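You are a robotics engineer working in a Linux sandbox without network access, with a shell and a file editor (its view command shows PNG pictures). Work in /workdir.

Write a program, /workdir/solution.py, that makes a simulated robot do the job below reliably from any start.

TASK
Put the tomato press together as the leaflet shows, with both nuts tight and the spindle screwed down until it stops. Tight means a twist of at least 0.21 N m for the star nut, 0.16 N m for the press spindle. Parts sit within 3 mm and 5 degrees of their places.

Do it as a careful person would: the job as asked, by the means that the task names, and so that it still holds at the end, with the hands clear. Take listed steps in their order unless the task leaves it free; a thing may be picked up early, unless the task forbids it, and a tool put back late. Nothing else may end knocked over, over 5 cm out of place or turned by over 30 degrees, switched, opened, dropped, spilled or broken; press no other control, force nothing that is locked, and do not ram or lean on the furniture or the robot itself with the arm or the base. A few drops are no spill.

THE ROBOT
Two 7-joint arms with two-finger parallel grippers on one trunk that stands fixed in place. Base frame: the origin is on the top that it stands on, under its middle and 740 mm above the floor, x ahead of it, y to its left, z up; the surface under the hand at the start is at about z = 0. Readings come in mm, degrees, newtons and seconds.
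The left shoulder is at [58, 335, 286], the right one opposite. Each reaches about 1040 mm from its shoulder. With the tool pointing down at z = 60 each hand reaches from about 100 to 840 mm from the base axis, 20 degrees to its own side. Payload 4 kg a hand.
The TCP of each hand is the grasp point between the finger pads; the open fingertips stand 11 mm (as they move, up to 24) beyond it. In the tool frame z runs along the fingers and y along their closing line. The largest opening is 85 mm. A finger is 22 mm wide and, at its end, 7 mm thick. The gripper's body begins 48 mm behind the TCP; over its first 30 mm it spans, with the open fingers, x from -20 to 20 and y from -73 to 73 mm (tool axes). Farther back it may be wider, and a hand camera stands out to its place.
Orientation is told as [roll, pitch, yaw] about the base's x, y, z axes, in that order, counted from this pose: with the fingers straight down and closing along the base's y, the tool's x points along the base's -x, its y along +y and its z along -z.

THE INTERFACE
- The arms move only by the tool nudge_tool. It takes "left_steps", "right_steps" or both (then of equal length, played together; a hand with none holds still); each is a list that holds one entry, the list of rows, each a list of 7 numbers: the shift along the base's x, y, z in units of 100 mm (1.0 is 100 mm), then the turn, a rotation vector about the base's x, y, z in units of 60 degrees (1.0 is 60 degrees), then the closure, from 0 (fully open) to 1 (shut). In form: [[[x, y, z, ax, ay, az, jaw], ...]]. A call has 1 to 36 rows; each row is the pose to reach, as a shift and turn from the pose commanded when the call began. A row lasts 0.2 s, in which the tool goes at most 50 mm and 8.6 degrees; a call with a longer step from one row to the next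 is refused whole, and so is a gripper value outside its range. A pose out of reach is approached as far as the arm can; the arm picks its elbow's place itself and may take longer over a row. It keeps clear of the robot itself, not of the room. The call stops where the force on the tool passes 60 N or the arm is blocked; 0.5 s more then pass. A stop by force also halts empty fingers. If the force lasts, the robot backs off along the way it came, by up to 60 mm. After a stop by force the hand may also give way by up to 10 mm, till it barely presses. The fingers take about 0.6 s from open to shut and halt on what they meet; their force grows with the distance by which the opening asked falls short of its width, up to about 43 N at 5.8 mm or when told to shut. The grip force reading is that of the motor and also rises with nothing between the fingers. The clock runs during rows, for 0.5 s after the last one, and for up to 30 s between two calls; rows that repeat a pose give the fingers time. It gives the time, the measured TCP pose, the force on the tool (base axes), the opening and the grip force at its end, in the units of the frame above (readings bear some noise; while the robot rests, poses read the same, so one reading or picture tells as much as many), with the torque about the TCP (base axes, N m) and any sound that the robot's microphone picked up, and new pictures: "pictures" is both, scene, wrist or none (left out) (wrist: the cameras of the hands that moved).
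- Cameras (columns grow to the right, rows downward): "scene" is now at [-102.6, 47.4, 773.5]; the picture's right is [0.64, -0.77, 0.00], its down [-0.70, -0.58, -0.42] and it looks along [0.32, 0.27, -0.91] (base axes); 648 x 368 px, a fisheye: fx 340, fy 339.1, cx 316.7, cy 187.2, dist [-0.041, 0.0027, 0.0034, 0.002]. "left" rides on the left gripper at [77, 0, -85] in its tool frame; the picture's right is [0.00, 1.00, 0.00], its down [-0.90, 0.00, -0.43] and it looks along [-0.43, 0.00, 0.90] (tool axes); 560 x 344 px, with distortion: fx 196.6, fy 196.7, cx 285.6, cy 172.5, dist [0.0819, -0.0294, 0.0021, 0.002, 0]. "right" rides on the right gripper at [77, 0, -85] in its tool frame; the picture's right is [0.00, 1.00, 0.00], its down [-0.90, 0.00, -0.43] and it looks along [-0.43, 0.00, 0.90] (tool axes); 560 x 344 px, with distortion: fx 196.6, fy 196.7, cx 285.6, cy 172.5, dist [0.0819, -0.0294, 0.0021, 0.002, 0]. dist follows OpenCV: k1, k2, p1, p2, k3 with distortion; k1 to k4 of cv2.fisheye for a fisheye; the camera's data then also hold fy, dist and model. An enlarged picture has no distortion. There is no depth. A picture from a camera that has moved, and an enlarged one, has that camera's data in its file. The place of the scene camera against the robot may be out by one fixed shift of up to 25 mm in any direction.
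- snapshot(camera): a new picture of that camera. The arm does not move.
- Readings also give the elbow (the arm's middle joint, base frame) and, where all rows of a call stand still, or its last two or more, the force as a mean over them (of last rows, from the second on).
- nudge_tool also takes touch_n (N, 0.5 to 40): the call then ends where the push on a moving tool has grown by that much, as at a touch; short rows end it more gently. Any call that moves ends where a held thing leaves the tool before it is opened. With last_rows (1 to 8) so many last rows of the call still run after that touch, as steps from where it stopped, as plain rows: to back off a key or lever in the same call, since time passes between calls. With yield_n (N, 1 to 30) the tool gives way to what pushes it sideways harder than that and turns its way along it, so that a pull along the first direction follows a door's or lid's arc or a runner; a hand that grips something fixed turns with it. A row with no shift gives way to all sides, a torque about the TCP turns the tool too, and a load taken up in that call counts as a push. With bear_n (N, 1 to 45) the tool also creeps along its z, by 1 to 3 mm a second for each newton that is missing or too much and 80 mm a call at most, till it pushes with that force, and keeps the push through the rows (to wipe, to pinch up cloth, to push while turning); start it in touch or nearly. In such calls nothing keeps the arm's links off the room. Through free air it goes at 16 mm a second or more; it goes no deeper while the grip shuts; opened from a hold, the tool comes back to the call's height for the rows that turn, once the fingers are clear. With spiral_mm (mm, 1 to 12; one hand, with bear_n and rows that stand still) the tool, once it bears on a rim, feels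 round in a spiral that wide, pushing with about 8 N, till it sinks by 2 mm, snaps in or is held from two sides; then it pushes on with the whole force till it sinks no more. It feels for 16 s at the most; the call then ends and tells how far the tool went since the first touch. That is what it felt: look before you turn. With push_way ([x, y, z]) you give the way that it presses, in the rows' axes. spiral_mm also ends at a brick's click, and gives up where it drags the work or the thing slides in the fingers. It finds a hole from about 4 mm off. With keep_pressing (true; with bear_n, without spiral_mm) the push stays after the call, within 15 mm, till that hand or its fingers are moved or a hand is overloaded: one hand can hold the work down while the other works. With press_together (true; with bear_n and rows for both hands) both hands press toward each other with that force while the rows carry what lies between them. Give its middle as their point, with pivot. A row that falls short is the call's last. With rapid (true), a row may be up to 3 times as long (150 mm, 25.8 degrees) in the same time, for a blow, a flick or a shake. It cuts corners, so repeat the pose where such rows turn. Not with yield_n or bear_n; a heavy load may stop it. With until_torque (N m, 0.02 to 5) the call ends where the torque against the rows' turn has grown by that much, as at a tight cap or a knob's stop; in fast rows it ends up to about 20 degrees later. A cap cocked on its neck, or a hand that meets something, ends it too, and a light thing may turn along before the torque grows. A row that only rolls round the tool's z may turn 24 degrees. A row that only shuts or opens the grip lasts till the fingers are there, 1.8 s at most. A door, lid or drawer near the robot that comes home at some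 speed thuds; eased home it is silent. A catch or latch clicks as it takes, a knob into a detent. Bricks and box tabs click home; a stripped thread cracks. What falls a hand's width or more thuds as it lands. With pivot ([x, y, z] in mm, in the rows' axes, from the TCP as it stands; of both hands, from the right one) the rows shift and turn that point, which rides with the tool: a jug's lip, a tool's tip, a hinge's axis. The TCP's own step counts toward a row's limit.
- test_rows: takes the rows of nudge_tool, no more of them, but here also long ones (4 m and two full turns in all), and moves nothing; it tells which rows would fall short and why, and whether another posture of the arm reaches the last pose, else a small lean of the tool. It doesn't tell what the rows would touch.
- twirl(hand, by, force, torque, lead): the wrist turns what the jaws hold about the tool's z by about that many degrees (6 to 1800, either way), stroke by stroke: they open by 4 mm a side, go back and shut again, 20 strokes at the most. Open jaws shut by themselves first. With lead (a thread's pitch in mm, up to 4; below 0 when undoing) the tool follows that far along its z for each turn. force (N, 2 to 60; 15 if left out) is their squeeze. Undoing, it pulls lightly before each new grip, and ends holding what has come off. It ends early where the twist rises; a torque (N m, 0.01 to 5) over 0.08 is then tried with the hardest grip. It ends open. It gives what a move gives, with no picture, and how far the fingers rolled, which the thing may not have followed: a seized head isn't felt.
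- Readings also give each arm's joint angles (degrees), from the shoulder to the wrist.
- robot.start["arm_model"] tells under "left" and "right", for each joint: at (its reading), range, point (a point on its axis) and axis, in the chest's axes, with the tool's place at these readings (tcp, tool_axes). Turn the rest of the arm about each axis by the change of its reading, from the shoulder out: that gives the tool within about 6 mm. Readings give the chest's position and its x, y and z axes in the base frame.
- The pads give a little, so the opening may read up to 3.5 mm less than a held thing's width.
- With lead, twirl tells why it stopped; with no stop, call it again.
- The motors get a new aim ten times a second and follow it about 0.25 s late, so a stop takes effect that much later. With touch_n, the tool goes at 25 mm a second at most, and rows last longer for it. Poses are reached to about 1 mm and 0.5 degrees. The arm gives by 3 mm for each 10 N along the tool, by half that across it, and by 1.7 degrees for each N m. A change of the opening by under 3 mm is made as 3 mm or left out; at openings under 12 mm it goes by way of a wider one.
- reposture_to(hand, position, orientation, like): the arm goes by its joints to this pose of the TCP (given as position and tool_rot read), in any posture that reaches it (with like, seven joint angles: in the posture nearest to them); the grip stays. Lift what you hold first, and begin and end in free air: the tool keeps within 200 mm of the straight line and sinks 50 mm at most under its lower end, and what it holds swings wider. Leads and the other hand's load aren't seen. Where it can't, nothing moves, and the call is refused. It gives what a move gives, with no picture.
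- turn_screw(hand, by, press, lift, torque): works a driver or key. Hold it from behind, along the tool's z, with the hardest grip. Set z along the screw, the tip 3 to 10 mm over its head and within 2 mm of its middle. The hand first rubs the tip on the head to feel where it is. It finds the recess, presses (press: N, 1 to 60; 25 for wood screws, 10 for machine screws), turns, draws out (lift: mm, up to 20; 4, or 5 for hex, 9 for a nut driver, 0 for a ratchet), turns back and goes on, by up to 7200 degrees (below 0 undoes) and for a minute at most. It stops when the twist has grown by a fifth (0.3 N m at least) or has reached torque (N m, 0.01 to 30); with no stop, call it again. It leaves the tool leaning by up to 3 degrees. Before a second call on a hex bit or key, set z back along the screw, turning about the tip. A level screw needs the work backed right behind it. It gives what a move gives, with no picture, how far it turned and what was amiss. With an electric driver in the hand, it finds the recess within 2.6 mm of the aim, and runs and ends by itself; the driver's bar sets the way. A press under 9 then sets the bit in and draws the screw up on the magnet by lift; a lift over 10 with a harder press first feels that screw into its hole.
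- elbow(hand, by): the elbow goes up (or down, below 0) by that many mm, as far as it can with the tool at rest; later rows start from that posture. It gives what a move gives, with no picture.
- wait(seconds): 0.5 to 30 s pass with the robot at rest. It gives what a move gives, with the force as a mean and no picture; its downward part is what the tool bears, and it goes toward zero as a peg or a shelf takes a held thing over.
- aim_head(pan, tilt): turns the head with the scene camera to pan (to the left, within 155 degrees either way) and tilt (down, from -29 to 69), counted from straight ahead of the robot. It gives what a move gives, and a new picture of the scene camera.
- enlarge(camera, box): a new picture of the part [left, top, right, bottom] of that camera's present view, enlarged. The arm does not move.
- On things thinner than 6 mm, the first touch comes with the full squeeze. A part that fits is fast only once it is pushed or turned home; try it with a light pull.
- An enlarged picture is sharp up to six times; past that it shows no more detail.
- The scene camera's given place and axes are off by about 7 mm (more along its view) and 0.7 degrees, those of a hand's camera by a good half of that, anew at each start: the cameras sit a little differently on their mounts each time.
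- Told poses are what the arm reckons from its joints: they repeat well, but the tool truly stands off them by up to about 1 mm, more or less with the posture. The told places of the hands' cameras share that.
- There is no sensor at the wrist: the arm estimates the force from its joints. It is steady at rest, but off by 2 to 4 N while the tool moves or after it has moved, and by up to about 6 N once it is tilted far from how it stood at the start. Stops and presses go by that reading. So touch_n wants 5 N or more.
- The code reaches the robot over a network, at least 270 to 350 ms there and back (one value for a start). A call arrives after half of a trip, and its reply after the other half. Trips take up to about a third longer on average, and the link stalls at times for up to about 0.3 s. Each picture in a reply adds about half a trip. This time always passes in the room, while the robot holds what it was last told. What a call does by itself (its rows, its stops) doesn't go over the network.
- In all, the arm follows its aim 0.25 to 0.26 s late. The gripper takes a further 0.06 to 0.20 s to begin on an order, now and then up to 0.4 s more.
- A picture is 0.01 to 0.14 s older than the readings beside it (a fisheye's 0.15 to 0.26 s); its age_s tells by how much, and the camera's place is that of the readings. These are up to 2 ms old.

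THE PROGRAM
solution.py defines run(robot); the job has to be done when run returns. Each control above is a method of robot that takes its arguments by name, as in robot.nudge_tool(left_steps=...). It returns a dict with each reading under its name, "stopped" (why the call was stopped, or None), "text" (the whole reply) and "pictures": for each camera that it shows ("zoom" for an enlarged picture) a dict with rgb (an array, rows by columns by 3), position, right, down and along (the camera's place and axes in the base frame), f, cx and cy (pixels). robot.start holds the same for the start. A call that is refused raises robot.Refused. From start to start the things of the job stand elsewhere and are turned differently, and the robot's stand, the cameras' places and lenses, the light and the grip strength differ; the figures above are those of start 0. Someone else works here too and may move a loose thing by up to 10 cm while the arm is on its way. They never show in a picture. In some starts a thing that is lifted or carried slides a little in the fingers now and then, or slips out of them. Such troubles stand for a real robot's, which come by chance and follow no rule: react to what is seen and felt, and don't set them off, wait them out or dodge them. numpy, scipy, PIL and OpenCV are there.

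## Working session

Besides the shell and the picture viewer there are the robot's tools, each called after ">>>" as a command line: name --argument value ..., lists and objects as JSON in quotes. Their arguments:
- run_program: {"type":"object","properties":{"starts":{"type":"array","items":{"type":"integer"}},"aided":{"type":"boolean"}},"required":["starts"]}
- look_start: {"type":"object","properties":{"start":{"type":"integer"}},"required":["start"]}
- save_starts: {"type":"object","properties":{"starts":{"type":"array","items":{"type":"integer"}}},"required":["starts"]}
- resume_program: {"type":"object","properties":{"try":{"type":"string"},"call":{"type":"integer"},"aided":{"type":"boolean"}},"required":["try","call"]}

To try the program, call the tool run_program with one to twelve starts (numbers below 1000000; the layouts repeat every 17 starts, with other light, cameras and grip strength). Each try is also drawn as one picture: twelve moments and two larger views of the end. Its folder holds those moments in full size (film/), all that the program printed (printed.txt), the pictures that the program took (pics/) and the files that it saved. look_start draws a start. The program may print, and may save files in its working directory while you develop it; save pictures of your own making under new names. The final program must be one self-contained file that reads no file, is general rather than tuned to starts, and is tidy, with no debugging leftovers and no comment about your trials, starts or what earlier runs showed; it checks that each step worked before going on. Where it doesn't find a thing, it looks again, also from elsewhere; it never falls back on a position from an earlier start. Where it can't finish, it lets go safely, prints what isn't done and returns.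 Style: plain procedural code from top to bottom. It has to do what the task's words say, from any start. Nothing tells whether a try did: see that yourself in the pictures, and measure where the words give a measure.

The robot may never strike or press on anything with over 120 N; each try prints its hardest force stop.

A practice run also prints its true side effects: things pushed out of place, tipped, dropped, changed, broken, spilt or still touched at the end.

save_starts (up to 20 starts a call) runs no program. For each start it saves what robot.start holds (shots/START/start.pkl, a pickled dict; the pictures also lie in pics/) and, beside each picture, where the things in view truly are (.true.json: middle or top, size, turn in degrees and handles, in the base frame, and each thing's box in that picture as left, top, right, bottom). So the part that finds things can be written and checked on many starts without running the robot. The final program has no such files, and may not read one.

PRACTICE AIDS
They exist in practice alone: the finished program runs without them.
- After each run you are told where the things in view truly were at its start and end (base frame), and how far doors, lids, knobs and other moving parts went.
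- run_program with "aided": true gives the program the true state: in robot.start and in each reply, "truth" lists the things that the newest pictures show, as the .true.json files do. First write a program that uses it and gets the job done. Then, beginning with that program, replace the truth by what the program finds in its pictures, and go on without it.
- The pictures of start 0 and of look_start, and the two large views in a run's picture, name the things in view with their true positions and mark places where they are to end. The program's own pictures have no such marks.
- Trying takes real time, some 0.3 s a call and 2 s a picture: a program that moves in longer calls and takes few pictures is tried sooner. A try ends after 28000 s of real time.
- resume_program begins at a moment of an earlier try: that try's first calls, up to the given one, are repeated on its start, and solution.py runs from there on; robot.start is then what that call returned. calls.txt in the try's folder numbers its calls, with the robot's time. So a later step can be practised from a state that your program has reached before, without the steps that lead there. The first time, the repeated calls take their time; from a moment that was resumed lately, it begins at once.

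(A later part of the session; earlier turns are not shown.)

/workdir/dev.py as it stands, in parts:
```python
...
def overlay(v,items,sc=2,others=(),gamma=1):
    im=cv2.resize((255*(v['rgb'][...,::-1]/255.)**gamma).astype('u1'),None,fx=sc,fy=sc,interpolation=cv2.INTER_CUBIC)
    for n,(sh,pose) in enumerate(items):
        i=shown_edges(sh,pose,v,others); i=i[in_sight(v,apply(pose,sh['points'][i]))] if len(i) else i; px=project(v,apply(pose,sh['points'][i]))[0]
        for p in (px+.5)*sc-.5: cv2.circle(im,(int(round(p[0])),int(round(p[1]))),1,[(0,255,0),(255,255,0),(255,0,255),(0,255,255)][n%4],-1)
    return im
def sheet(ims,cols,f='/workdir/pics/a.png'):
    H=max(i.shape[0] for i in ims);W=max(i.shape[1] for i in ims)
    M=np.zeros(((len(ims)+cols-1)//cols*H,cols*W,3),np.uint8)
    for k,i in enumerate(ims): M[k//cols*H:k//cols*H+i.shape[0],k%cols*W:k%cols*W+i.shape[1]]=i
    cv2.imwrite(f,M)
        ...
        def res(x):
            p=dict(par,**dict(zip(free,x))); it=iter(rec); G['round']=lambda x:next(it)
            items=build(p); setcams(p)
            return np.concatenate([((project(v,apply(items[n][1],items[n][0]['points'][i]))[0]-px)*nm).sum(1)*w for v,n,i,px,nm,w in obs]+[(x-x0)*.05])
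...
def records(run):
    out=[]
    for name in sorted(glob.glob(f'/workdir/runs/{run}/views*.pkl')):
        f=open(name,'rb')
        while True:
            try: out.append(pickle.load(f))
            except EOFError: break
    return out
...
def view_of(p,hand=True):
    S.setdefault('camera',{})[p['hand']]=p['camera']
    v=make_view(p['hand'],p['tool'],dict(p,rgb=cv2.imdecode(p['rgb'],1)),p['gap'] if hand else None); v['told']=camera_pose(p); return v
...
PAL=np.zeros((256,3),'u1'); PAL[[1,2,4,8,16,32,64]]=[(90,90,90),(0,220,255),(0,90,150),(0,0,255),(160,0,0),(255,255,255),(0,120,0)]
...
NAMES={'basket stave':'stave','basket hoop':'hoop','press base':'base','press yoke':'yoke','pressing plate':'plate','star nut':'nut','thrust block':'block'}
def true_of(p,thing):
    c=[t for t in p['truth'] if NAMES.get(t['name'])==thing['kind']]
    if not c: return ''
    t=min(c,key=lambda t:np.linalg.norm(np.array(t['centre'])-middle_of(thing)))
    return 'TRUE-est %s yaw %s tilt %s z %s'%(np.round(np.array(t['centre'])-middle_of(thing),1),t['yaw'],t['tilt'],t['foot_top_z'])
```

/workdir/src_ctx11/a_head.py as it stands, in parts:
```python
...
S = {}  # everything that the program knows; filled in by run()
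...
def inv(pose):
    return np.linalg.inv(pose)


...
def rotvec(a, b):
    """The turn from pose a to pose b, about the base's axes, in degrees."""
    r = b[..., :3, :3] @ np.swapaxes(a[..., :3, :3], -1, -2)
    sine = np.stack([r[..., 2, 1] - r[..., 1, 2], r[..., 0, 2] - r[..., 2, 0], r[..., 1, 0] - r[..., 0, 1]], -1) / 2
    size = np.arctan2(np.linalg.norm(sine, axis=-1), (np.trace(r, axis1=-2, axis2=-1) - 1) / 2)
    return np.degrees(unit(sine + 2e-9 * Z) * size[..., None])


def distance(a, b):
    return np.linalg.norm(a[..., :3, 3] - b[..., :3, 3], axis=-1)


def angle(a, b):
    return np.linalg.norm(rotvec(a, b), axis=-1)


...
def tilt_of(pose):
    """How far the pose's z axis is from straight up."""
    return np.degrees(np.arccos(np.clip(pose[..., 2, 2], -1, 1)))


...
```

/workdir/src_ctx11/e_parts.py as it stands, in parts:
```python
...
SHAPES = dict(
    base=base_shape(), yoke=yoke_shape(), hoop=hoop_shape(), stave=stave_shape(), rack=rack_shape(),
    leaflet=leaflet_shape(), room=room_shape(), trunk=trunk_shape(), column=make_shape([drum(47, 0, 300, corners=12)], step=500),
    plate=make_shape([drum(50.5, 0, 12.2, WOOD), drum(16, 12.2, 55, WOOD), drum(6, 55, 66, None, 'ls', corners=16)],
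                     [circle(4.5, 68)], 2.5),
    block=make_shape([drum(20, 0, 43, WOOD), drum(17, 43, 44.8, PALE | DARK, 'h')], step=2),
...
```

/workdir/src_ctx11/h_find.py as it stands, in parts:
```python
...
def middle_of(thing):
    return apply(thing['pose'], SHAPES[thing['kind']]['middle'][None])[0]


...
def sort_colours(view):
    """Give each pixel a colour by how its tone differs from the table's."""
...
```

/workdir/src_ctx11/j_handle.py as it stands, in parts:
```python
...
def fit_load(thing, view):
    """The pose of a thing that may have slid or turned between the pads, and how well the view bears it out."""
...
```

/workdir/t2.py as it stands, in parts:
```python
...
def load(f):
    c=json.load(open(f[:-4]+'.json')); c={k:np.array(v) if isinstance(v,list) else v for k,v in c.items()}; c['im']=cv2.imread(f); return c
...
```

```bash
cd /workdir; cat src/e_parts.py; sed -n 60,155p src/b_shape.py; ls runs; du -sh runs; df -h . | tail -1
```

```text
# ---------------------------------------------------------------- the things

FLOOR = 18.0  # the inside of the base, above the table
POCKET = 61.2  # from the base's middle to that of a pocket
POST = 135.0  # from the base's middle to a post
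POST_TOP = 88.2
TABLE_DEPTH = 814.0
STRETCH = 1300.0  # the length of table, from the wall, that the press's parts are laid out on


def circle(radius, z, corners=16, x=0.0):
    return closed(ring(radius, z, corners) + x * X), Z


def base_shape():
    """x runs along the posts and the spout points along -y."""
    solids = [drum(92, 0, 32, None, '', corners=24), drum(72, 32, 42, None, '', corners=10),
              cuboid(-20, 20, -114, -88, 0, 31, None, '')]
    lines = [(ring(radius, 32.3, 24, -75)[:-1], Z) for radius in (92.3, 87.7)] + [circle(73.7, 42.5, 10)]
    for k in range(10):
        outer, tab = np.array([[67.5, -18, 42.5], [67.5, 18, 42.5]]), closed(oblong(52, 54.9, -13.2, 13.2, 42.4))
        lines += [(apply(turn(Z, 18 + 36 * k), polygon), Z) for polygon in (outer, tab)]
    for side in (1, -1):
        solids += [cuboid(side * 92, side * 151, -22.4, 22.4, 0, 13.6, None, 'h'),
                   drum(9, 13.6, POST_TOP, None, 'sh', side * POST, 16), drum(3.9, POST_TOP, 112.1, None, 'sh', side * POST, 12)]
        lines.append((np.array([[side * 23.3, -87, 32.3], [side * 9.5, -113, 32.3]]), Z))
    tops = np.vstack([ring(80, 32.5, 16), ring(35, 42.5, 8), grid([-140, -110, 110, 140], [-14, 14], [14])])
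    return make_shape(solids, lines, spots=[(tops, Z, RED)])


def yoke_shape():
    solids, lines = [drum(15.8, 39, 64, RED, corners=24)], [circle(7.7, 64)]
    for side in (1, -1):
        solids += [cuboid(side * 96, side * 150, -13.1, 13.1, 0, 11.8, RED),
                   slab([(side * x, z) for x, z in ((84, 0), (98, 0), (88, 49), (78, 55.5), (78, 40))], 11.3, RED),
                   slab([(side * x, z) for x, z in ((10, 40), (78, 40), (78, 55.5), (10, 59.8))], 11.3, RED, 'lh')]
        lines.append(circle(4.3, 11.8, 12, side * POST))
    return make_shape(solids, lines, 3)


def hoop_shape():
    """Segments of a ring; only the round edges show."""
    outer, inner = closed(ring(74.3, 0, 24)), closed(ring(55.5, 0, 24))
    sections = [np.array([a + 12 * Z, b, b + 16 * Z, a + 16 * Z]) for a, b in zip(inner, outer)]
    shape = make_shape([drum(74, 0, 16, corners=48)], [circle(55.5, 16, 48)], spots=[(ring(65, 16, 20), Z, PALE | DARK)])
    return dict(shape, solids=[loft(a, b) for a, b in zip(sections[:-1], sections[1:])])


def stave_shape():
    """x runs across its width and z along its length. The ends are tapered, from shoulders that show only faintly."""
    body = cuboid(-16, 16, -5, 5, -46, 46, WOOD, 's')
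    ends = [loft(oblong(-16, 16, -5, 5, side * 46), oblong(-14.2, 14.2, -3.2, 3.2, side * 50), edges='sh') for side in (1, -1)]
    lines = []
    for end in ends:
        for (a, b), flat, taper in zip(zip(end['low'], np.roll(end['low'], -1, 0)), body['normals'], end['normals']):
            lines += [(np.array([a, b]), flat, taper), (np.array([0.64 * a + 0.36 * b, 0.36 * a + 0.64 * b]), flat)]
    spots = [(grid([-8, 0, 8], [0], [50 * side]), side * Z, WOOD) for side in (1, -1)]
    return dict(make_shape([body] + ends, lines, 1.0, spots, 22), solids=[cuboid(-15.9, 15.9, -4.9, 4.9, -48, 48)])


def rack_shape():
    slots = [(closed(oblong(x - 17.2, x + 17.2, y - 6, y + 6, 26)), Z) for x, y in grid(span(-96, 96, 48), [-30, 30])]
    return make_shape([cuboid(-121.7, 121.7, -48, 48, 0, 26, BROWN)], slots)


def leaflet_shape():
    """The board leans back along x from its front edge."""
    board = np.array([[0, -210, 1], [0, 210, 1], [143, 210, 265], [143, -210, 265.0]])
    margin = np.array([[143 * part, y, 265 * part] for part, y in grid([0.06, 0.35, 0.65, 0.94], [-195, -105, 0, 105, 195])])
    return make_shape([slab([(-3, 0), (195, 0), (146, 280)], 213, None, '')], [(closed(board), Z)], 8, [(margin, Z, PALE | DARK)])


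def room_shape():
    """From the table's rear corner at the wall: x runs to the railing and y into the wall."""
    outline = oblong(0, TABLE_DEPTH, -1900, 0, 0)[[0, 3, 2, 1]]
    wall, railing = cuboid(-1500, 1500, 0, 900, -100, 2000, None, ''), cuboid(TABLE_DEPTH + 15, TABLE_DEPTH + 200, -3000, 0, -100, 320, None, '')
    return make_shape([wall, railing], [(outline + 0.5 * Z, Z)], 20)


def trunk_shape():
    mast = loft(oblong(-45, 25, -18, 18, 110), oblong(-190, -50, -25, 25, 850))
    return make_shape([drum(54, 0, 85, corners=16), cuboid(-125, 72, -33, 33, 80, 115), mast], step=500)


def knob_shape():
    low, shoulder, top = lobed(27, 2.7, 6, 58), lobed(27, 2.7, 6, 70.7), lobed(24.3, 2.45, 6, 74)
    solids = [drum(6.6, 1.5, 58, None, 's', corners=24), loft(low, shoulder, True, None, 'ls'), loft(shoulder, top, True, None, 'lh')]
    return make_shape(solids, [(closed(ring(6.0, 0, 72)), Z)], 1.6)


def star_shape():
    solids = [drum(9, 0, 8, None, 'ls', corners=16), drum(13.5, 8.2, 22, None, ''), loft(lobed(15, 1.4, 8, 8.2), lobed(15, 1.4, 8, 22), True)]
    return make_shape(solids, [circle(4, 22)], 1.0)


def finger_marks():
    """Edges of the open gripper that its own camera sees."""
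    marks = [[[11, 44, 6], [11, 44, -26.5], [11, 49.1, -26.5], [11, 49.1, 7.3], [11, 44, 7.3]],
             [[-11, 42.6, 6], [-11, 42.6, -20]], [[7, 42.6, 11.1], [-6, 42.6, 11.1]],
             [[11, 0, -51], [11, 7.8, -48.9], [11, 15.1, -48.9], [11, 15.1, -51.4]],
             closed(ring(1.33, 0, 8))[:, [2, 0, 1]] + [11, 33.7, -53.5]]
    return make_shape([cuboid(-1, 1, -1, 1, -200, -199, None, '')],
                      [(np.array(mark, float) * [1, side, 1], X) for mark in marks for side in (1, -1)], 1.5)


SHAPES = dict(
    base=base_shape(), yoke=yoke_shape(), hoop=hoop_shape(), stave=stave_shape(), rack=rack_shape(),
    leaflet=leaflet_shape(), room=room_shape(), trunk=trunk_shape(), column=make_shape([drum(47, 0, 300, corners=12)], step=500),
    plate=make_shape([drum(50.5, 0, 12.2, WOOD), drum(16, 12.2, 55, WOOD), drum(6, 55, 66, None, 'ls', corners=16)],
                     [circle(4.5, 68)], 2.5),
    block=make_shape([drum(20, 0, 43, WOOD), drum(17, 43, 44.8, PALE | DARK, 'h')], step=2),
    holder=make_shape([drum(30, 0, 35, BROWN)], [circle(7.5, 35)], 3),
    nut=make_shape([drum(9, 0, 8, None, 'ls', corners=16), drum(9.7, 6.8, 8, None, '', corners=16), drum(14.3, 8, 22, DARK)],
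                   [circle(3.9, 22, 12), (circle(4.4, 0, 12)[0], -Z)], 1.5,
                   [(ring(6.8, 0, 6), -Z, WOOD | BROWN | OTHER), (ring(12, 8, 8), -Z, DARK)]),
    spindle=make_shape([drum(6, 0, 50, None, 'ls', corners=16), drum(10, 50, 57.4, None, '', corners=12),
                        drum(25.7, 57.4, 71.4, DARK), drum(23, 71.4, 74, DARK, 'h')], step=2))
LOBED = dict(spindle=knob_shape(), nut=star_shape())  # with their lobes, which tell when they are held close to the camera


def resting(kind, rotation, support=0.0):
    """The pose of a thing so turned, with its middle over the origin and its lowest point at the support's height."""
    middle = apply(rotation, SHAPES[kind]['middle'][None])[0]
    return shift(-middle[0], -middle[1], support - apply(rotation, SHAPES[kind]['corners'])[:, 2].min()) @ rotation


# for each kind: a colour that it shows at a point, and the turn after which it looks the same
SIGNS = dict(base=(RED, (80, 0, 32), 360), yoke=(RED, (40, 0, 55), 180), rack=(BROWN, (0, 0, 26), 180),
             plate=(WOOD, (0, 0, 12), 0), hoop=(PALE | DARK, (65, 0, 16), 0), block=(WOOD | PALE, (0, 0, 30), 0),
             holder=(BROWN, (17, 0, 35), 0), spindle=(DARK, (0, 0, 64), 360), nut=(DARK, (0, 0, 15), 0),
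             stave=(WOOD, (0, 0, 0), 180))
# the ways a kind may rest, if not just upright on the table: its tilt about x and the height of its support
LYING = 71.6
RESTS = dict(spindle=[(LYING, 0), (0, 4)], yoke=[(0, 0), (86, 0), (-86, 0)], stave=[(90, 0), (90, 12), (90, 26), (0, 0)])
# the tilts at which a part may come to rest on the bare table after a fall
TOPPLED = dict(plate=[0, 129], block=[0, 90, 180], stave=[0, 90, 180], hoop=[0], yoke=[0, 86], nut=[0, 54, 90, 180], spindle=[LYING, 180])
ROUND = ('plate', 'block', 'hoop', 'holder', 'nut', 'spindle')
COUNTS = dict(base=1, yoke=1, rack=1, plate=1, hoop=1, block=1, holder=1, spindle=1, nut=2, stave=10)

MAP_SIZE = 420  # the table's map, in cells of 5 mm
CELLS = grid(np.arange(MAP_SIZE) * 5 - 700, np.arange(MAP_SIZE) * 5 - 700, [0])

ENTRY = dict(plate=23, block=13, stave=23, hoop=12, yoke=24, nut=3, spindle=3)  # how far over its seat a part first meets the press
# the thread's pitch, the twist (N m) that leaves it safely tight, the part's height in the end and that of the fingertips that turn it
THREADS = dict(nut=dict(pitch=1.25, torque=0.32, end=POST_TOP + 12, tips=110), spindle=dict(pitch=4.0, torque=0.26, end=FLOOR + 107.5, tips=180))


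def seats_for(kind, place=0):
    """The poses, in the base's frame, that a part may have in the press; place tells which pocket or post."""
    if kind == 'stave':
        return np.array([turn(Z, 18 + 36 * place) @ shift(POCKET, 0, FLOOR + 50) @ turn(Z, yaw) @ turn(X, tilt)
                         for yaw, tilt in grid([90, 270], [0, 180])])
    x, z = dict(plate=(0, FLOOR), block=(0, FLOOR + 57), hoop=(0, FLOOR + 86), yoke=(0, POST_TOP),
                nut=(POST * (1 - 2 * place), 109), spindle=(0, POST_TOP + 62))[kind]
    return np.array([shift(x, 0, z) @ turn(Z, yaw) for yaw in range(0, 360, 180 if kind == 'yoke' else 15)])
    return points[~np.any([inside(solid, points, -0.5) for solid in solids], 0)]


def face_spots(solid):
    """Points on a solid's faces, well within their edges, each with its normal and colour."""
    low, high, normals = solid['low'], solid['high'], solid['normals']
    faces = [([low[i - 1], low[i], high[i], high[i - 1]], normals[:-2][i - 1]) for i in range(0, len(low), 3 if solid['round'] else 1)]
    spots = []
    for cap, normal in ((low, normals[-2]), (high, normals[-1])):
        if len(cap) == 4:
            faces.append((cap, normal))
        else:
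            spots += [(0.65 * corner + 0.35 * cap.mean(0), normal) for corner in cap[::1 + len(cap) // 16]]
    for (a, b, c, d), normal in faces:
        counts = [int(np.clip(np.linalg.norm(side) / 14, 1, 7)) for side in (b - a, d - a)]
        for u, v in grid(*[(np.arange(count) + 0.5) / count for count in counts]):
            spots.append(((1 - v) * (a + u * (b - a)) + v * (d + u * (c - d)), normal))
    return [(point, normal, solid['colour']) for point, normal in spots]


def make_shape(solids, lines=(), step=4.0, spots=(), most=999):
    """Solids with sample points on their edges.

    A line is a polygon with its face's normal, or with two if it shows only in outline; spots are (points, normal, colour).
    """
    segments, spots = [], [(point, normal, colour) for points, normal, colour in spots for point in points]
    for solid in solids:
        low, high, normals = solid['low'], solid['high'], solid['normals']
        for i in range(len(low)):
            j = (i + 1) % len(low)
            for kind, a, b, other in (('l', low[i], low[j], -2), ('h', high[i], high[j], -1), ('s', low[j], high[j], j)):
                if kind in solid['edges']:
                    segments.append((a, b, normals[i], normals[other], kind == 's' and solid['round']))
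        spots += [spot for spot in face_spots(solid) if spot[2] and not any(inside(other, spot[0] + spot[1]) for other in solids)]
    for polygon, *normals in lines:
        segments += [(a, b, normals[0], normals[-1], len(normals) > 1) for a, b in zip(polygon[:-1], polygon[1:])]
    rows = []
    for a, b, first, second, outline_only in segments:
        count = int(np.clip(round(np.linalg.norm(b - a) / step), 1, most))
        rows += [np.r_[a + (b - a) * (k + 0.5) / count, unit(b - a), first, second, outline_only] for k in range(count)]
    rows = np.array(rows).reshape(-1, 13)
    corners = np.vstack([solid[k] for solid in solids for k in ('low', 'high')])
    return dict(solids=solids, points=rows[:, :3], along=rows[:, 3:6], first=rows[:, 6:9], second=rows[:, 9:12],
                outline_only=rows[:, 12] > 0, corners=corners, middle=(corners.min(0) + corners.max(0)) / 2,
                radius=np.ptp(corners, axis=0).max() / 2, spots=np.array([spot[0] for spot in spots]),
                spot_normals=np.array([spot[1] for spot in spots]), spot_colours=np.array([spot[2] for spot in spots], np.uint8))


def closed(polygon):
    return np.vstack([polygon, polygon[:1]])


def hidden(solids, pose, eye, points):
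    """Which of the points these solids, at this pose, hide from the eye."""
    back = inv(pose)
    eye = apply(back, eye[None])[0]
    rays = apply(back, points) - eye
    ways = unit(rays)
    result = np.zeros(len(points), bool)
    for solid in solids:
        to_middle = solid['middle'] - eye
        near = np.flatnonzero(~result & (np.square(ways @ to_middle) > to_middle @ to_middle - solid['radius'] ** 2))
        if len(near):
            slope = rays[near] @ solid['normals'].T
            cut = (solid['offsets'] - 0.25 - solid['normals'] @ eye) / np.where(np.abs(slope) < 1e-9, 1e-9, slope)
            enter = np.where(slope < 0, cut, 0).max(1)
            result[near] = enter < np.where(slope >= 0, cut, 1).min(1).clip(max=1)
    return result


def fingertip(opening):
    """How far the fingertips stand beyond the TCP at this opening."""
    return np.sqrt(57.15 ** 2 - (opening / 2 - 5.3) ** 2) - 32.4


def hand_solids(opening, link_width=20):
    """Two pads with their backs, two links, the palm, then the body and what is mounted on it."""
    half, tip = opening / 2, fingertip(opening)
    knee = -64 - 27 * opening / 85
    link = [(half + 1, tip - 39), (half + 15, tip - 39), (half + 33, tip - 49), (max(70, half + 30), knee), (55, -98), (7, -89)]
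    pads, links = [], []
    for side in (1, -1):
        pads += [cuboid(-11, 11, side * half, side * (half + 7), tip - 37.5, tip),
                 cuboid(-11, 11, side * (half + 7), side * (half + 13.5), tip - 42, tip - 6.5)]
        links.append(loft(*[[(x, side * y, z) for y, z in link] for x in (-link_width, link_width)]))
    return pads + links + [cuboid(-20, 20, -25, 25, -100, -46), drum(40, -230, -98, corners=12),
                           cuboid(-56, -30, -15, 15, -123, -83), cuboid(35, 99, -15, 15, -120, -78),
                           cuboid(30, 86, -46, 46, -162, -122)]


@functools.cache
def hand_points(opening):
    """Points on the hand, and the room that each needs around it."""
    solids = hand_solids(opening)
    groups = [skin(solids[:4], 8.5), skin(solids[4:7], 18), skin(solids[7:], 30)]
    return np.vstack(groups), np.repeat([0.0, 2.0, 5.0], [len(group) for group in groups])
002_start1
003_start11
004_start16
005_start11
006_start11
006_start12
006_start5
006_start8
007_start12
007_start4
008_start11
009_start0
009_start1
009_start2
009_start3
009_start4
009_start5
009_start6
009_start7
009_start8
010_start10
010_start11
010_start12
010_start13
010_start14
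010_start15
010_start16
010_start9
011_start16
011_start2
011_start8
011_start9
012_start2
012_start8
012_start9
013_start17
013_start18
013_start20
013_start21
013_start22
013_start23
013_start24
013_start26
013_start28
013_start29
013_start30
013_start32
015_start13
015_start15
015_start3
015_start5
015_start6
016_start1
016_start12
016_start14
016_start6
016_start9
017_start34
017_start36
017_start42
017_start44
017_start48
017_start50
018_start52
018_start54
018_start55
018_start56
018_start58
018_start64
019_start55
019_start57
019_start60
019_start62
019_start63
019_start66
020_start68
020_start70
020_start76
020_start78
020_start82
020_start84
021_start85
021_start89
021_start91
021_start92
021_start96
021_start97
022_start100
022_start101
022_start102
022_start103
022_start104
022_start105
022_start106
022_start107
022_start108
023_start109
023_start110
023_start111
023_start112
023_start113
023_start114
023_start115
023_start116
023_start117
4.2G	runs
/dev/vda        252G  5.8G   76G   8% /
```

```bash
cd /workdir; sed -n 80,140p dev.py; cat all.sh; nproc; for r in runs/01[89]* runs/02*; do echo -n "$r:$(ls $r/views*.pkl 2>/dev/null | wc -l) "; done
```

```text
    return make_shape([cuboid(-1,1,-1,1,-200,-199,'dark','')],L,1.5)
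def records(run):
    out=[]
    for name in sorted(glob.glob(f'/workdir/runs/{run}/views*.pkl')):
        f=open(name,'rb')
        while True:
            try: out.append(pickle.load(f))
            except EOFError: break
    return out
def setup(start):
    joint_table.cache_clear()
    d=pickle.load(open(f'/workdir/shots/{start%17}/start.pkl','rb'))
    S.update(read=dict(d),arm=d['arm_model'],chest=np.array(d['chest position']),things=[],held=dict(left=None,right=None),jaw=dict(left=0.,right=0.),told={},camera={})
def view_of(p,hand=True):
    S.setdefault('camera',{})[p['hand']]=p['camera']
    v=make_view(p['hand'],p['tool'],dict(p,rgb=cv2.imdecode(p['rgb'],1)),p['gap'] if hand else None); v['told']=camera_pose(p); return v
def truth(start):
    T={}
    for c in ['scene','left','right']:
        for t in json.load(open(f'/workdir/shots/{start%17}/pics/000_{c}.true.json'))['things']: T[(t['name'],tuple(t['centre']))]=t
    return list(T.values())
def log(*a): print(*a)
def run_of(s): return f'009_start{s}' if s<9 else f'010_start{s}'
PAL=np.zeros((256,3),'u1'); PAL[[1,2,4,8,16,32,64]]=[(90,90,90),(0,220,255),(0,90,150),(0,0,255),(160,0,0),(255,255,255),(0,120,0)]
def survey(s):
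    setup(s); S['table']={}; V=[view_of(p) for p in records(run_of(s)) if p['tag']=='survey']
    learn_table_tone(V); [sort_colours(v) for v in V]; return V

NAMES={'basket stave':'stave','basket hoop':'hoop','press base':'base','press yoke':'yoke','pressing plate':'plate','star nut':'nut','thrust block':'block'}
def true_of(p,thing):
    c=[t for t in p['truth'] if NAMES.get(t['name'])==thing['kind']]
    if not c: return ''
    t=min(c,key=lambda t:np.linalg.norm(np.array(t['centre'])-middle_of(thing)))
    return 'TRUE-est %s yaw %s tilt %s z %s'%(np.round(np.array(t['centre'])-middle_of(thing),1),t['yaw'],t['tilt'],t['foot_top_z'])
python3 $1 0 1 2 3 4 5 6 7 8 > /tmp/o1 2>&1 &  python3 $1 9 10 11 12 13 14 15 16 > /tmp/o2 2>&1; wait; cat /tmp/o1 /tmp/o2 | cut -c1-${2:-500}
2
runs/018_start52:0 runs/018_start54:0 runs/018_start55:1 runs/018_start56:0 runs/018_start58:0 runs/018_start64:0 runs/019_start55:0 runs/019_start57:0 runs/019_start60:0 runs/019_start62:0 runs/019_start63:0 runs/019_start66:0 runs/020_start68:0 runs/020_start70:0 runs/020_start76:0 runs/020_start78:0 runs/020_start82:0 runs/020_start84:0 runs/021_start85:5 runs/021_start89:4 runs/021_start91:4 runs/021_start92:5 runs/021_start96:4 runs/021_start97:4 runs/022_start100:7 runs/022_start101:5 runs/022_start102:6 runs/022_start103:5 runs/022_start104:5 runs/022_start105:3 runs/022_start106:6 runs/022_start107:3 runs/022_start108:8 runs/023_start109:4 runs/023_start110:5 runs/023_start111:3 runs/023_start112:4 runs/023_start113:4 runs/023_start114:7 runs/023_start115:3 runs/023_start116:5 runs/023_start117:3 
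```

```bash
cd /workdir; cat > t84.py <<'E'
from dev import *
# t84.py make : collect check_load chains of runs 021-023 into loads2/NN.pkl
os.makedirs('loads2',exist_ok=True)
for d in sorted(glob.glob('runs/02[123]_*')):
    run=d[5:]; out=[]
    for i,p in enumerate(records(run)):
        if p['tag']=='check_load':
            th=[t for t in p['things'] if t.get('hand')==p['hand']]
            if th: out.append(dict(p,i=i,run=run,things=th))
    pickle.dump(out,open('loads2/%s.pkl'%run,'wb')); print(run,len(out),end='; ')
E
python3 t84.py
cat > t85.py <<'E'
from dev import *
# t85.py part(0|1) tag: replay fit_load in chains; results in /tmp/L_tag_part.pkl
part=int(sys.argv[1]); res=[]; KINDS=os.environ.get('KINDS','').split()
for f in sorted(glob.glob('loads2/*.pkl'))[part::2]:
    last=None
    for p in pickle.load(open(f,'rb')):
        th=dict(p['things'][0]); S['table']=p['table']
        if KINDS and th['kind'] not in KINDS: continue
        first=last is None or not np.array_equal(last['origin'],th['origin'])
        if not first: th['grip']=last['grip']; th['nominal']=last['nominal']; th['gripped']=last['gripped']
        else: th['nominal']=th['gripped']=th['grip']
        v=view_of(p); t0=time.time(); sort_colours(v)
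        pose,sup=fit_load(th,v)
        if sup>float(os.environ.get('SUP',.4)): th['grip']=inv(v['tool'])@pose
        pose=v['tool']@th['grip']; last=th
        c=[t for t in (p['truth'] or []) if NAMES.get(t['name'])==th['kind']]; err=terr=None
        if c:
            m=middle_of(dict(th,pose=pose)); t=min(c,key=lambda t:np.linalg.norm(np.array(t['centre'])-m))
            err=np.array(t['centre'])-m; tl=tilt_of(pose); terr=min(abs(t['tilt']-tl),abs(180-t['tilt']-tl)) if th['kind']=='stave' else abs(t['tilt']-tl)
            if np.linalg.norm(err)>25: err=terr=None
        ch=th['grip']@inv(th['nominal'])
        res.append(dict(run=p['run'],i=p['i'],kind=th['kind'],width=th['width'],sup=sup,err=err,terr=terr,first=first,pose=pose,pitch=rotvec(np.eye(4),ch),move=middle_of(dict(th,pose=th['grip']))-middle_of(dict(th,pose=th['nominal'])),cpu=time.time()-t0))
pickle.dump(res,open('/tmp/L_%s_%d.pkl'%(sys.argv[2],part),'wb'))
E
cat > t86.py <<'E'
import pickle,sys,numpy as np
np.set_printoptions(precision=1,suppress=True)
for tag in sys.argv[1:]:
    R=sum((pickle.load(open('/tmp/L_%s_%d.pkl'%(tag,k),'rb')) for k in (0,1)),[])
    for kind in sorted({r['kind'] for r in R}):
        Q=[r for r in R if r['kind']==kind]; A=[r for r in Q if r['err'] is not None]
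        e=np.array([np.linalg.norm(r['err']) for r in A]+[0]); te=np.array([r['terr'] for r in A]+[0])
        print(tag,kind,len(Q),len(A),'err med %.1f p95 %.1f >4.5: %d'%(np.median(e),np.percentile(e,95),(e>4.5).sum()),'tilt med %.1f p95 %.1f >3.5: %d'%(np.median(te),np.percentile(te,95),(te>3.5).sum()),'sup med %.2f <.5: %d'%(np.median([r['sup'] for r in Q]),sum(r['sup']<.5 for r in Q)),'cpu %.2f'%np.mean([r['cpu'] for r in Q]))
    if tag==sys.argv[-1]:
        for r in R:
            if r['err'] is not None and (np.linalg.norm(r['err'])>5.5 or r['terr']>3.5): print(r['run'][4:],r['i'],r['kind'],'w%.0f'%r['width'],'F'*r['first'],'sup %.2f'%r['sup'],r['err'],'terr %.1f'%r['terr'],'pitch',r['pitch'],'move',r['move'])
E
time (python3 t85.py 0 old & python3 t85.py 1 old; wait); python3 t86.py old | head -70
```

```text
021_start85 60; 021_start89 70; 021_start91 64; 021_start92 64; 021_start96 66; 021_start97 66; 022_start100 34; 022_start101 30; 022_start102 30; 022_start103 62; 022_start104 34; 022_start105 37; 022_start106 41; 022_start107 38; 022_start108 40; 023_start109 48; 023_start110 33; 023_start111 34; 023_start112 56; 023_start113 54; 023_start114 69; 023_start115 48; 023_start116 44; 023_start117 40; old block 86 74 err med 0.8 p95 2.3 >4.5: 1 tilt med 0.5 p95 178.9 >3.5: 13 sup med 0.92 <.5: 0 cpu 0.14
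old hoop 73 50 err med 1.1 p95 1.7 >4.5: 0 tilt med 0.4 p95 1.1 >3.5: 0 sup med 0.97 <.5: 2 cpu 0.25
old nut 157 59 err med 1.1 p95 2.1 >4.5: 0 tilt med 0.2 p95 0.9 >3.5: 2 sup med 0.93 <.5: 0 cpu 0.14
old plate 45 33 err med 1.5 p95 2.1 >4.5: 0 tilt med 0.6 p95 1.4 >3.5: 0 sup med 0.71 <.5: 0 cpu 0.16
old spindle 112 0 err med 0.0 p95 0.0 >4.5: 0 tilt med 0.0 p95 0.0 >3.5: 0 sup med 0.93 <.5: 0 cpu 2.32
old stave 617 321 err med 0.9 p95 6.4 >4.5: 22 tilt med 0.4 p95 7.5 >3.5: 24 sup med 0.96 <.5: 1 cpu 0.32
old yoke 72 53 err med 2.2 p95 17.6 >4.5: 23 tilt med 0.8 p95 13.0 >3.5: 17 sup med 0.84 <.5: 18 cpu 0.23
start108 424 nut w28 F sup 0.60 [ 0.  -0.   1.8] terr 3.8 pitch [0. 0. 0.] move [-1.6 -0.1  3.4]
start108 426 nut w28  sup 0.64 [0.1 0.5 3.1] terr 3.9 pitch [0. 0. 0.] move [-2.  -0.2  3.9]
start110 198 yoke w68 F sup 0.18 [11.7 -8.7  0.7] terr 2.1 pitch [0. 0. 0.] move [0. 0. 0.]
start110 200 yoke w68  sup 0.25 [11.3 -9.   0.5] terr 1.2 pitch [0. 0. 0.] move [0. 0. 0.]
start110 205 yoke w68 F sup 0.56 [-0.3  3.4 15.6] terr 3.5 pitch [ 0.1 -3.9  1. ] move [0.9 0.4 4.2]
start110 207 yoke w68  sup 0.62 [ 0.5  4.5 15. ] terr 5.3 pitch [ 0.  -3.   1.6] move [1.7 0.5 4.4]
start112 46 block w40  sup 0.99 [-1.8 -2.6  2.2] terr 7.5 pitch [-0.2  7.6 -0.2] move [1.4 0.  3.2]
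start112 77 stave w10 F sup 0.84 [-2.9  2.3  1.7] terr 7.5 pitch [ 0.8  7.5 -0.1] move [ 3.7 -0.6  4. ]
start112 79 stave w10  sup 0.78 [-3.2  1.8  2.4] terr 6.9 pitch [0.5 7.5 0.1] move [ 3.9 -0.5  3.8]
start112 81 stave w10  sup 0.82 [-5.4  3.7  1.3] terr 4.9 pitch [0.5 9.6 0.3] move [ 6.4 -0.6  2.9]
start112 83 stave w10  sup 0.80 [-6.7  3.7  0.4] terr 7.3 pitch [ 0.9 11.1  0.4] move [ 8.3 -1.1  2.4]
start112 85 stave w10  sup 0.81 [-6.8  4.   0.5] terr 11.6 pitch [ 0.7 11.1  0.5] move [ 8.2 -0.9  2. ]
start112 87 stave w10  sup 0.81 [-8.4  6.4  0.5] terr 7.1 pitch [ 0.8 14.9  0.3] move [10.9 -0.9  1.8]
start112 89 stave w10  sup 0.48 [0.2 9.9 0.1] terr 14.8 pitch [ 0.9 14.8 -0. ] move [10.9 -1.   1.7]
start112 91 stave w10  sup 0.52 [ 0.2 10.4  1.3] terr 14.6 pitch [ 1.1 14.7 -0.1] move [11.  -1.1  1.6]
start112 98 stave w10 F sup 0.82 [-3.5  3.2  0.7] terr 7.5 pitch [ 0.6  7.8 -0. ] move [ 5.8 -0.5  1.8]
start112 100 stave w10  sup 0.82 [-5.7  4.6 -0.9] terr 6.1 pitch [0.9 9.6 0.1] move [ 8.9 -0.9 -0.1]
start112 102 stave w10  sup 0.79 [-7.9  5.  -1.3] terr 7.9 pitch [ 1.2 11.9  0.2] move [11.  -1.3 -0.5]
start112 104 stave w10  sup 0.80 [-7.9  5.6 -1.6] terr 11.8 pitch [ 1.2 12.   0.3] move [11.2 -1.2 -0.7]
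start112 106 stave w10  sup 0.80 [-11.3   7.2  -5.2] terr 10.8 pitch [ 2.1 12.7  0.2] move [15.8 -2.2 -4.9]
start112 108 stave w10  sup 0.84 [-12.9   8.4  -5. ] terr 11.9 pitch [ 2.1 13.9  0.1] move [16.9 -2.2 -5.3]
start112 110 stave w10  sup 0.83 [ 1.5 16.5 -2.5] terr 6.1 pitch [ 1.5 21.9  0.1] move [18.7 -1.6 -2.9]
start112 112 stave w10  sup 0.57 [ 1.1 10.5  4.1] terr 17.4 pitch [ 1.2 11.9  0. ] move [10.6 -1.1 -8.3]
start112 175 yoke w67 F sup 0.41 [-3.5 -0.6 12. ] terr 3.0 pitch [-0.9 -3.9  0.6] move [5.9 0.4 1.5]
start112 177 yoke w67  sup 0.55 [-2.4 -0.4  5.8] terr 4.9 pitch [-0.8 -1.9  1.7] move [10.3  1.  -2.8]
start114 77 stave w10 F sup 0.84 [-2.4  3.8  2.1] terr 7.8 pitch [-0.2  7.8  0. ] move [ 3.7 -0.   2.6]
start114 79 stave w10  sup 0.92 [-3.5  3.2  2.7] terr 6.0 pitch [-0.1  9.8  0.2] move [ 4.3 -0.1  3.4]
start114 81 stave w10  sup 0.83 [-3.2  3.7  2.4] terr 9.5 pitch [-0.6  9.9  0.1] move [4.5 0.2 3. ]
start114 83 stave w10  sup 0.87 [-3.7  4.4  2.7] terr 9.5 pitch [-0.3 10.2  0.3] move [ 5.  -0.   2.7]
start114 85 stave w10  sup 0.79 [-4.1  4.3  2.4] terr 10.7 pitch [-0.2 10.5  0.6] move [ 5.6 -0.3  2.6]
start114 87 stave w10  sup 0.85 [-4.3  5.4  3.3] terr 9.9 pitch [-0.3 11.4  0.5] move [ 6.5 -0.1  2.2]
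start114 89 stave w10  sup 0.58 [1.  7.  2.4] terr 11.5 pitch [ 0.1 11.2  0. ] move [ 6.3 -0.3  1.7]
start114 91 stave w10  sup 0.56 [0.7 7.  2.4] terr 11.9 pitch [ 0.2 11.  -0.2] move [ 6.5 -0.3  1.5]
start114 135 yoke w18 F sup 0.57 [  0.7  -1.2 -16.1] terr 0.5 pitch [ 0.2 -0.3 -0.2] move [-0.5 -0.6 -0.1]
start114 137 yoke w18  sup 0.65 [-0.8  2.1 -5.1] terr 0.5 pitch [ 0.5 -1.2 -1.6] move [-1.8 -2.3  0.7]
start114 150 yoke w68 F sup 0.20 [-15.6   0.7  -7.8] terr 18.7 pitch [0. 0. 0.] move [0. 0. 0.]
start114 152 yoke w68  sup 0.25 [-14.7  -0.1 -10.6] terr 21.6 pitch [0. 0. 0.] move [0. 0. 0.]
start101 143 yoke w67 F sup 0.36 [-1.1 -5.5 15.5] terr 10.0 pitch [0. 0. 0.] move [0. 0. 0.]
start101 145 yoke w67  sup 0.30 [-1.  -6.2 15.7] terr 9.9 pitch [0. 0. 0.] move [0. 0. 0.]
start101 149 yoke w67 F sup 0.49 [-1.   3.6 17.1] terr 3.1 pitch [ 0.4 -5.1 -1. ] move [ 2.6 -0.4  4.8]
start101 151 yoke w67  sup 0.61 [-1.3  4.6 12.3] terr 5.0 pitch [-0.3 -3.8 -2.4] move [ 5.9 -1.1  2.2]
start103 63 block w40 F sup 0.78 [ 1.   0.5 -1. ] terr 177.2 pitch [0.4 2.8 0. ] move [-0.8 -0.3  1.7]
start103 65 block w40  sup 0.90 [ 1.5  0.1 -0.8] terr 177.8 pitch [ 0.4  2.7 -0. ] move [-0.5 -0.3  1.5]
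start103 68 block w40 F sup 0.63 [ 1.3  1.3 -0.6] terr 178.9 pitch [ 0.2  1.  -0.1] move [ 0.7 -0.1 -0.9]
start103 70 block w40  sup 0.74 [-0.2  0.2 -1.9] terr 178.4 pitch [ 0.2  0.7 -0.1] move [ 1.8 -0.1 -2.4]
start103 72 block w40  sup 0.69 [ 0.1  0.6 -1.5] terr 179.6 pitch [ 0.2  0.7 -0. ] move [ 1.6 -0.1 -2.4]
start103 74 block w40  sup 0.73 [-0.1  0.6 -1.1] terr 179.5 pitch [0.2 1.3 0. ] move [ 1.5 -0.1 -2.3]
start103 76 block w40  sup 0.67 [ 0.8  0.6 -1.3] terr 179.6 pitch [0.1 1.7 0.1] move [ 1.4 -0.1 -2.2]
start103 78 block w40  sup 0.64 [ 0.2  0.3 -1.8] terr 178.8 pitch [0.2 2.  0.1] move [ 1.2 -0.  -2.1]
start103 80 block w40  sup 0.62 [ 1.4  0.5 -1.2] terr 179.0 pitch [0.1 2.1 0.3] move [ 1.   0.  -2.1]
start103 82 block w40  sup 0.61 [ 1.5  0.7 -0.6] terr 178.8 pitch [0.2 2.2 0.3] move [ 1.1 -0.1 -2.1]
start111 117 yoke w70 F sup 0.36 [-1.7  1.2 13.5] terr 5.9 pitch [0. 0. 0.] move [0. 0. 0.]
start111 119 yoke w70  sup 0.39 [-2.1  0.8 14.1] terr 5.9 pitch [0. 0. 0.] move [0. 0. 0.]
start113 159 yoke w69 F sup 0.28 [-1.3 -6.9 13.6] terr 8.4 pitch [0. 0. 0.] move [0. 0. 0.]
start113 161 yoke w69  sup 0.31 [-0.7 -7.  14. ] terr 9.5 pitch [0. 0. 0.] move [0. 0. 0.]
start113 166 yoke w69 F sup 0.36 [-0.4 -6.7 14.3] terr 8.4 pitch [0. 0. 0.] move [0. 0. 0.]
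start113 168 yoke w69  sup 0.31 [-0.3 -6.8 14.1] terr 9.7 pitch [0. 0. 0.] move [0. 0. 0.]
start115 119 yoke w68  sup 0.19 [ -7.   15.7 -10.7] terr 19.4 pitch [0. 0. 0.] move [0. 0. 0.]
start115 123 yoke w68 F sup 0.37 [ 0.4  4.  16.7] terr 8.7 pitch [0. 0. 0.] move [0. 0. 0.]
start115 125 yoke w68  sup 0.34 [ 1.   4.5 17. ] terr 8.7 pitch [0. 0. 0.] move [0. 0. 0.]
start117 25 block w40 F sup 0.90 [2.  1.9 3. ] terr 7.8 pitch [-0.   7.8 -0. ] move [0.9 0.  4. ]
start117 27 block w40  sup 0.95 [2.3 1.7 4. ] terr 9.7 pitch [ 0.   9.6 -0.1] move [ 1.4 -0.   4.4]
real	4m44.828s
user	8m58.594s
sys	0m0.690s
```

```bash
cd /workdir; cat > tt.py <<'E'
from dev import *
ims=[]
for run,i in [('023_start112',77),('023_start112',98),('023_start114',77),('023_start112',46),('023_start117',25),('023_start112',44)]:
    p=[p for p in pickle.load(open('loads2/%s.pkl'%run,'rb')) if p['i']==i][0]
    th=p['things'][0]; S['table']=p['table']; v=view_of(p); sort_colours(v)
    got=[]
    _fit=fit
    def fit(*a,**k):
        r=_fit(*a,**k); got.append(r); return r
    pose,sup=fit_load(th,v); fit=_fit
    nom=v['tool']@th['grip']
    print(run,i,th['kind'],true_of(p,dict(th,pose=nom)))
    for q,s in got: print('   %.2f'%s,'ang %.1f dist %.1f'%(angle(q,nom),distance(q,nom)),true_of(p,dict(th,pose=q)))
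    a=overlay(v,[(SHAPES[th['kind']],got[0][0]),(SHAPES[th['kind']],pose)],2)[:, 300:820]
    ims+= [a]
    if i==77 and '112' in run: ims.append(cv2.resize(PAL[v['colour']],None,fx=2,fy=2,interpolation=0)[:,300:820])
sheet(ims[:6],3)
E
python3 tt.py
```

```text
023_start112 77 stave TRUE-est [ 0.9 -0.4 -1.2] yaw -42.0 tilt 0 z [132.0, 232.0]Traceback (most recent call last):
  File "/workdir/tt.py", line 14, in <module>
    a=overlay(v,[(SHAPES[th['kind']],got[0][0]),(SHAPES[th['kind']],pose)],2)[:, 300:820]
                                     ~~~^^^
IndexError: list index out of range
```

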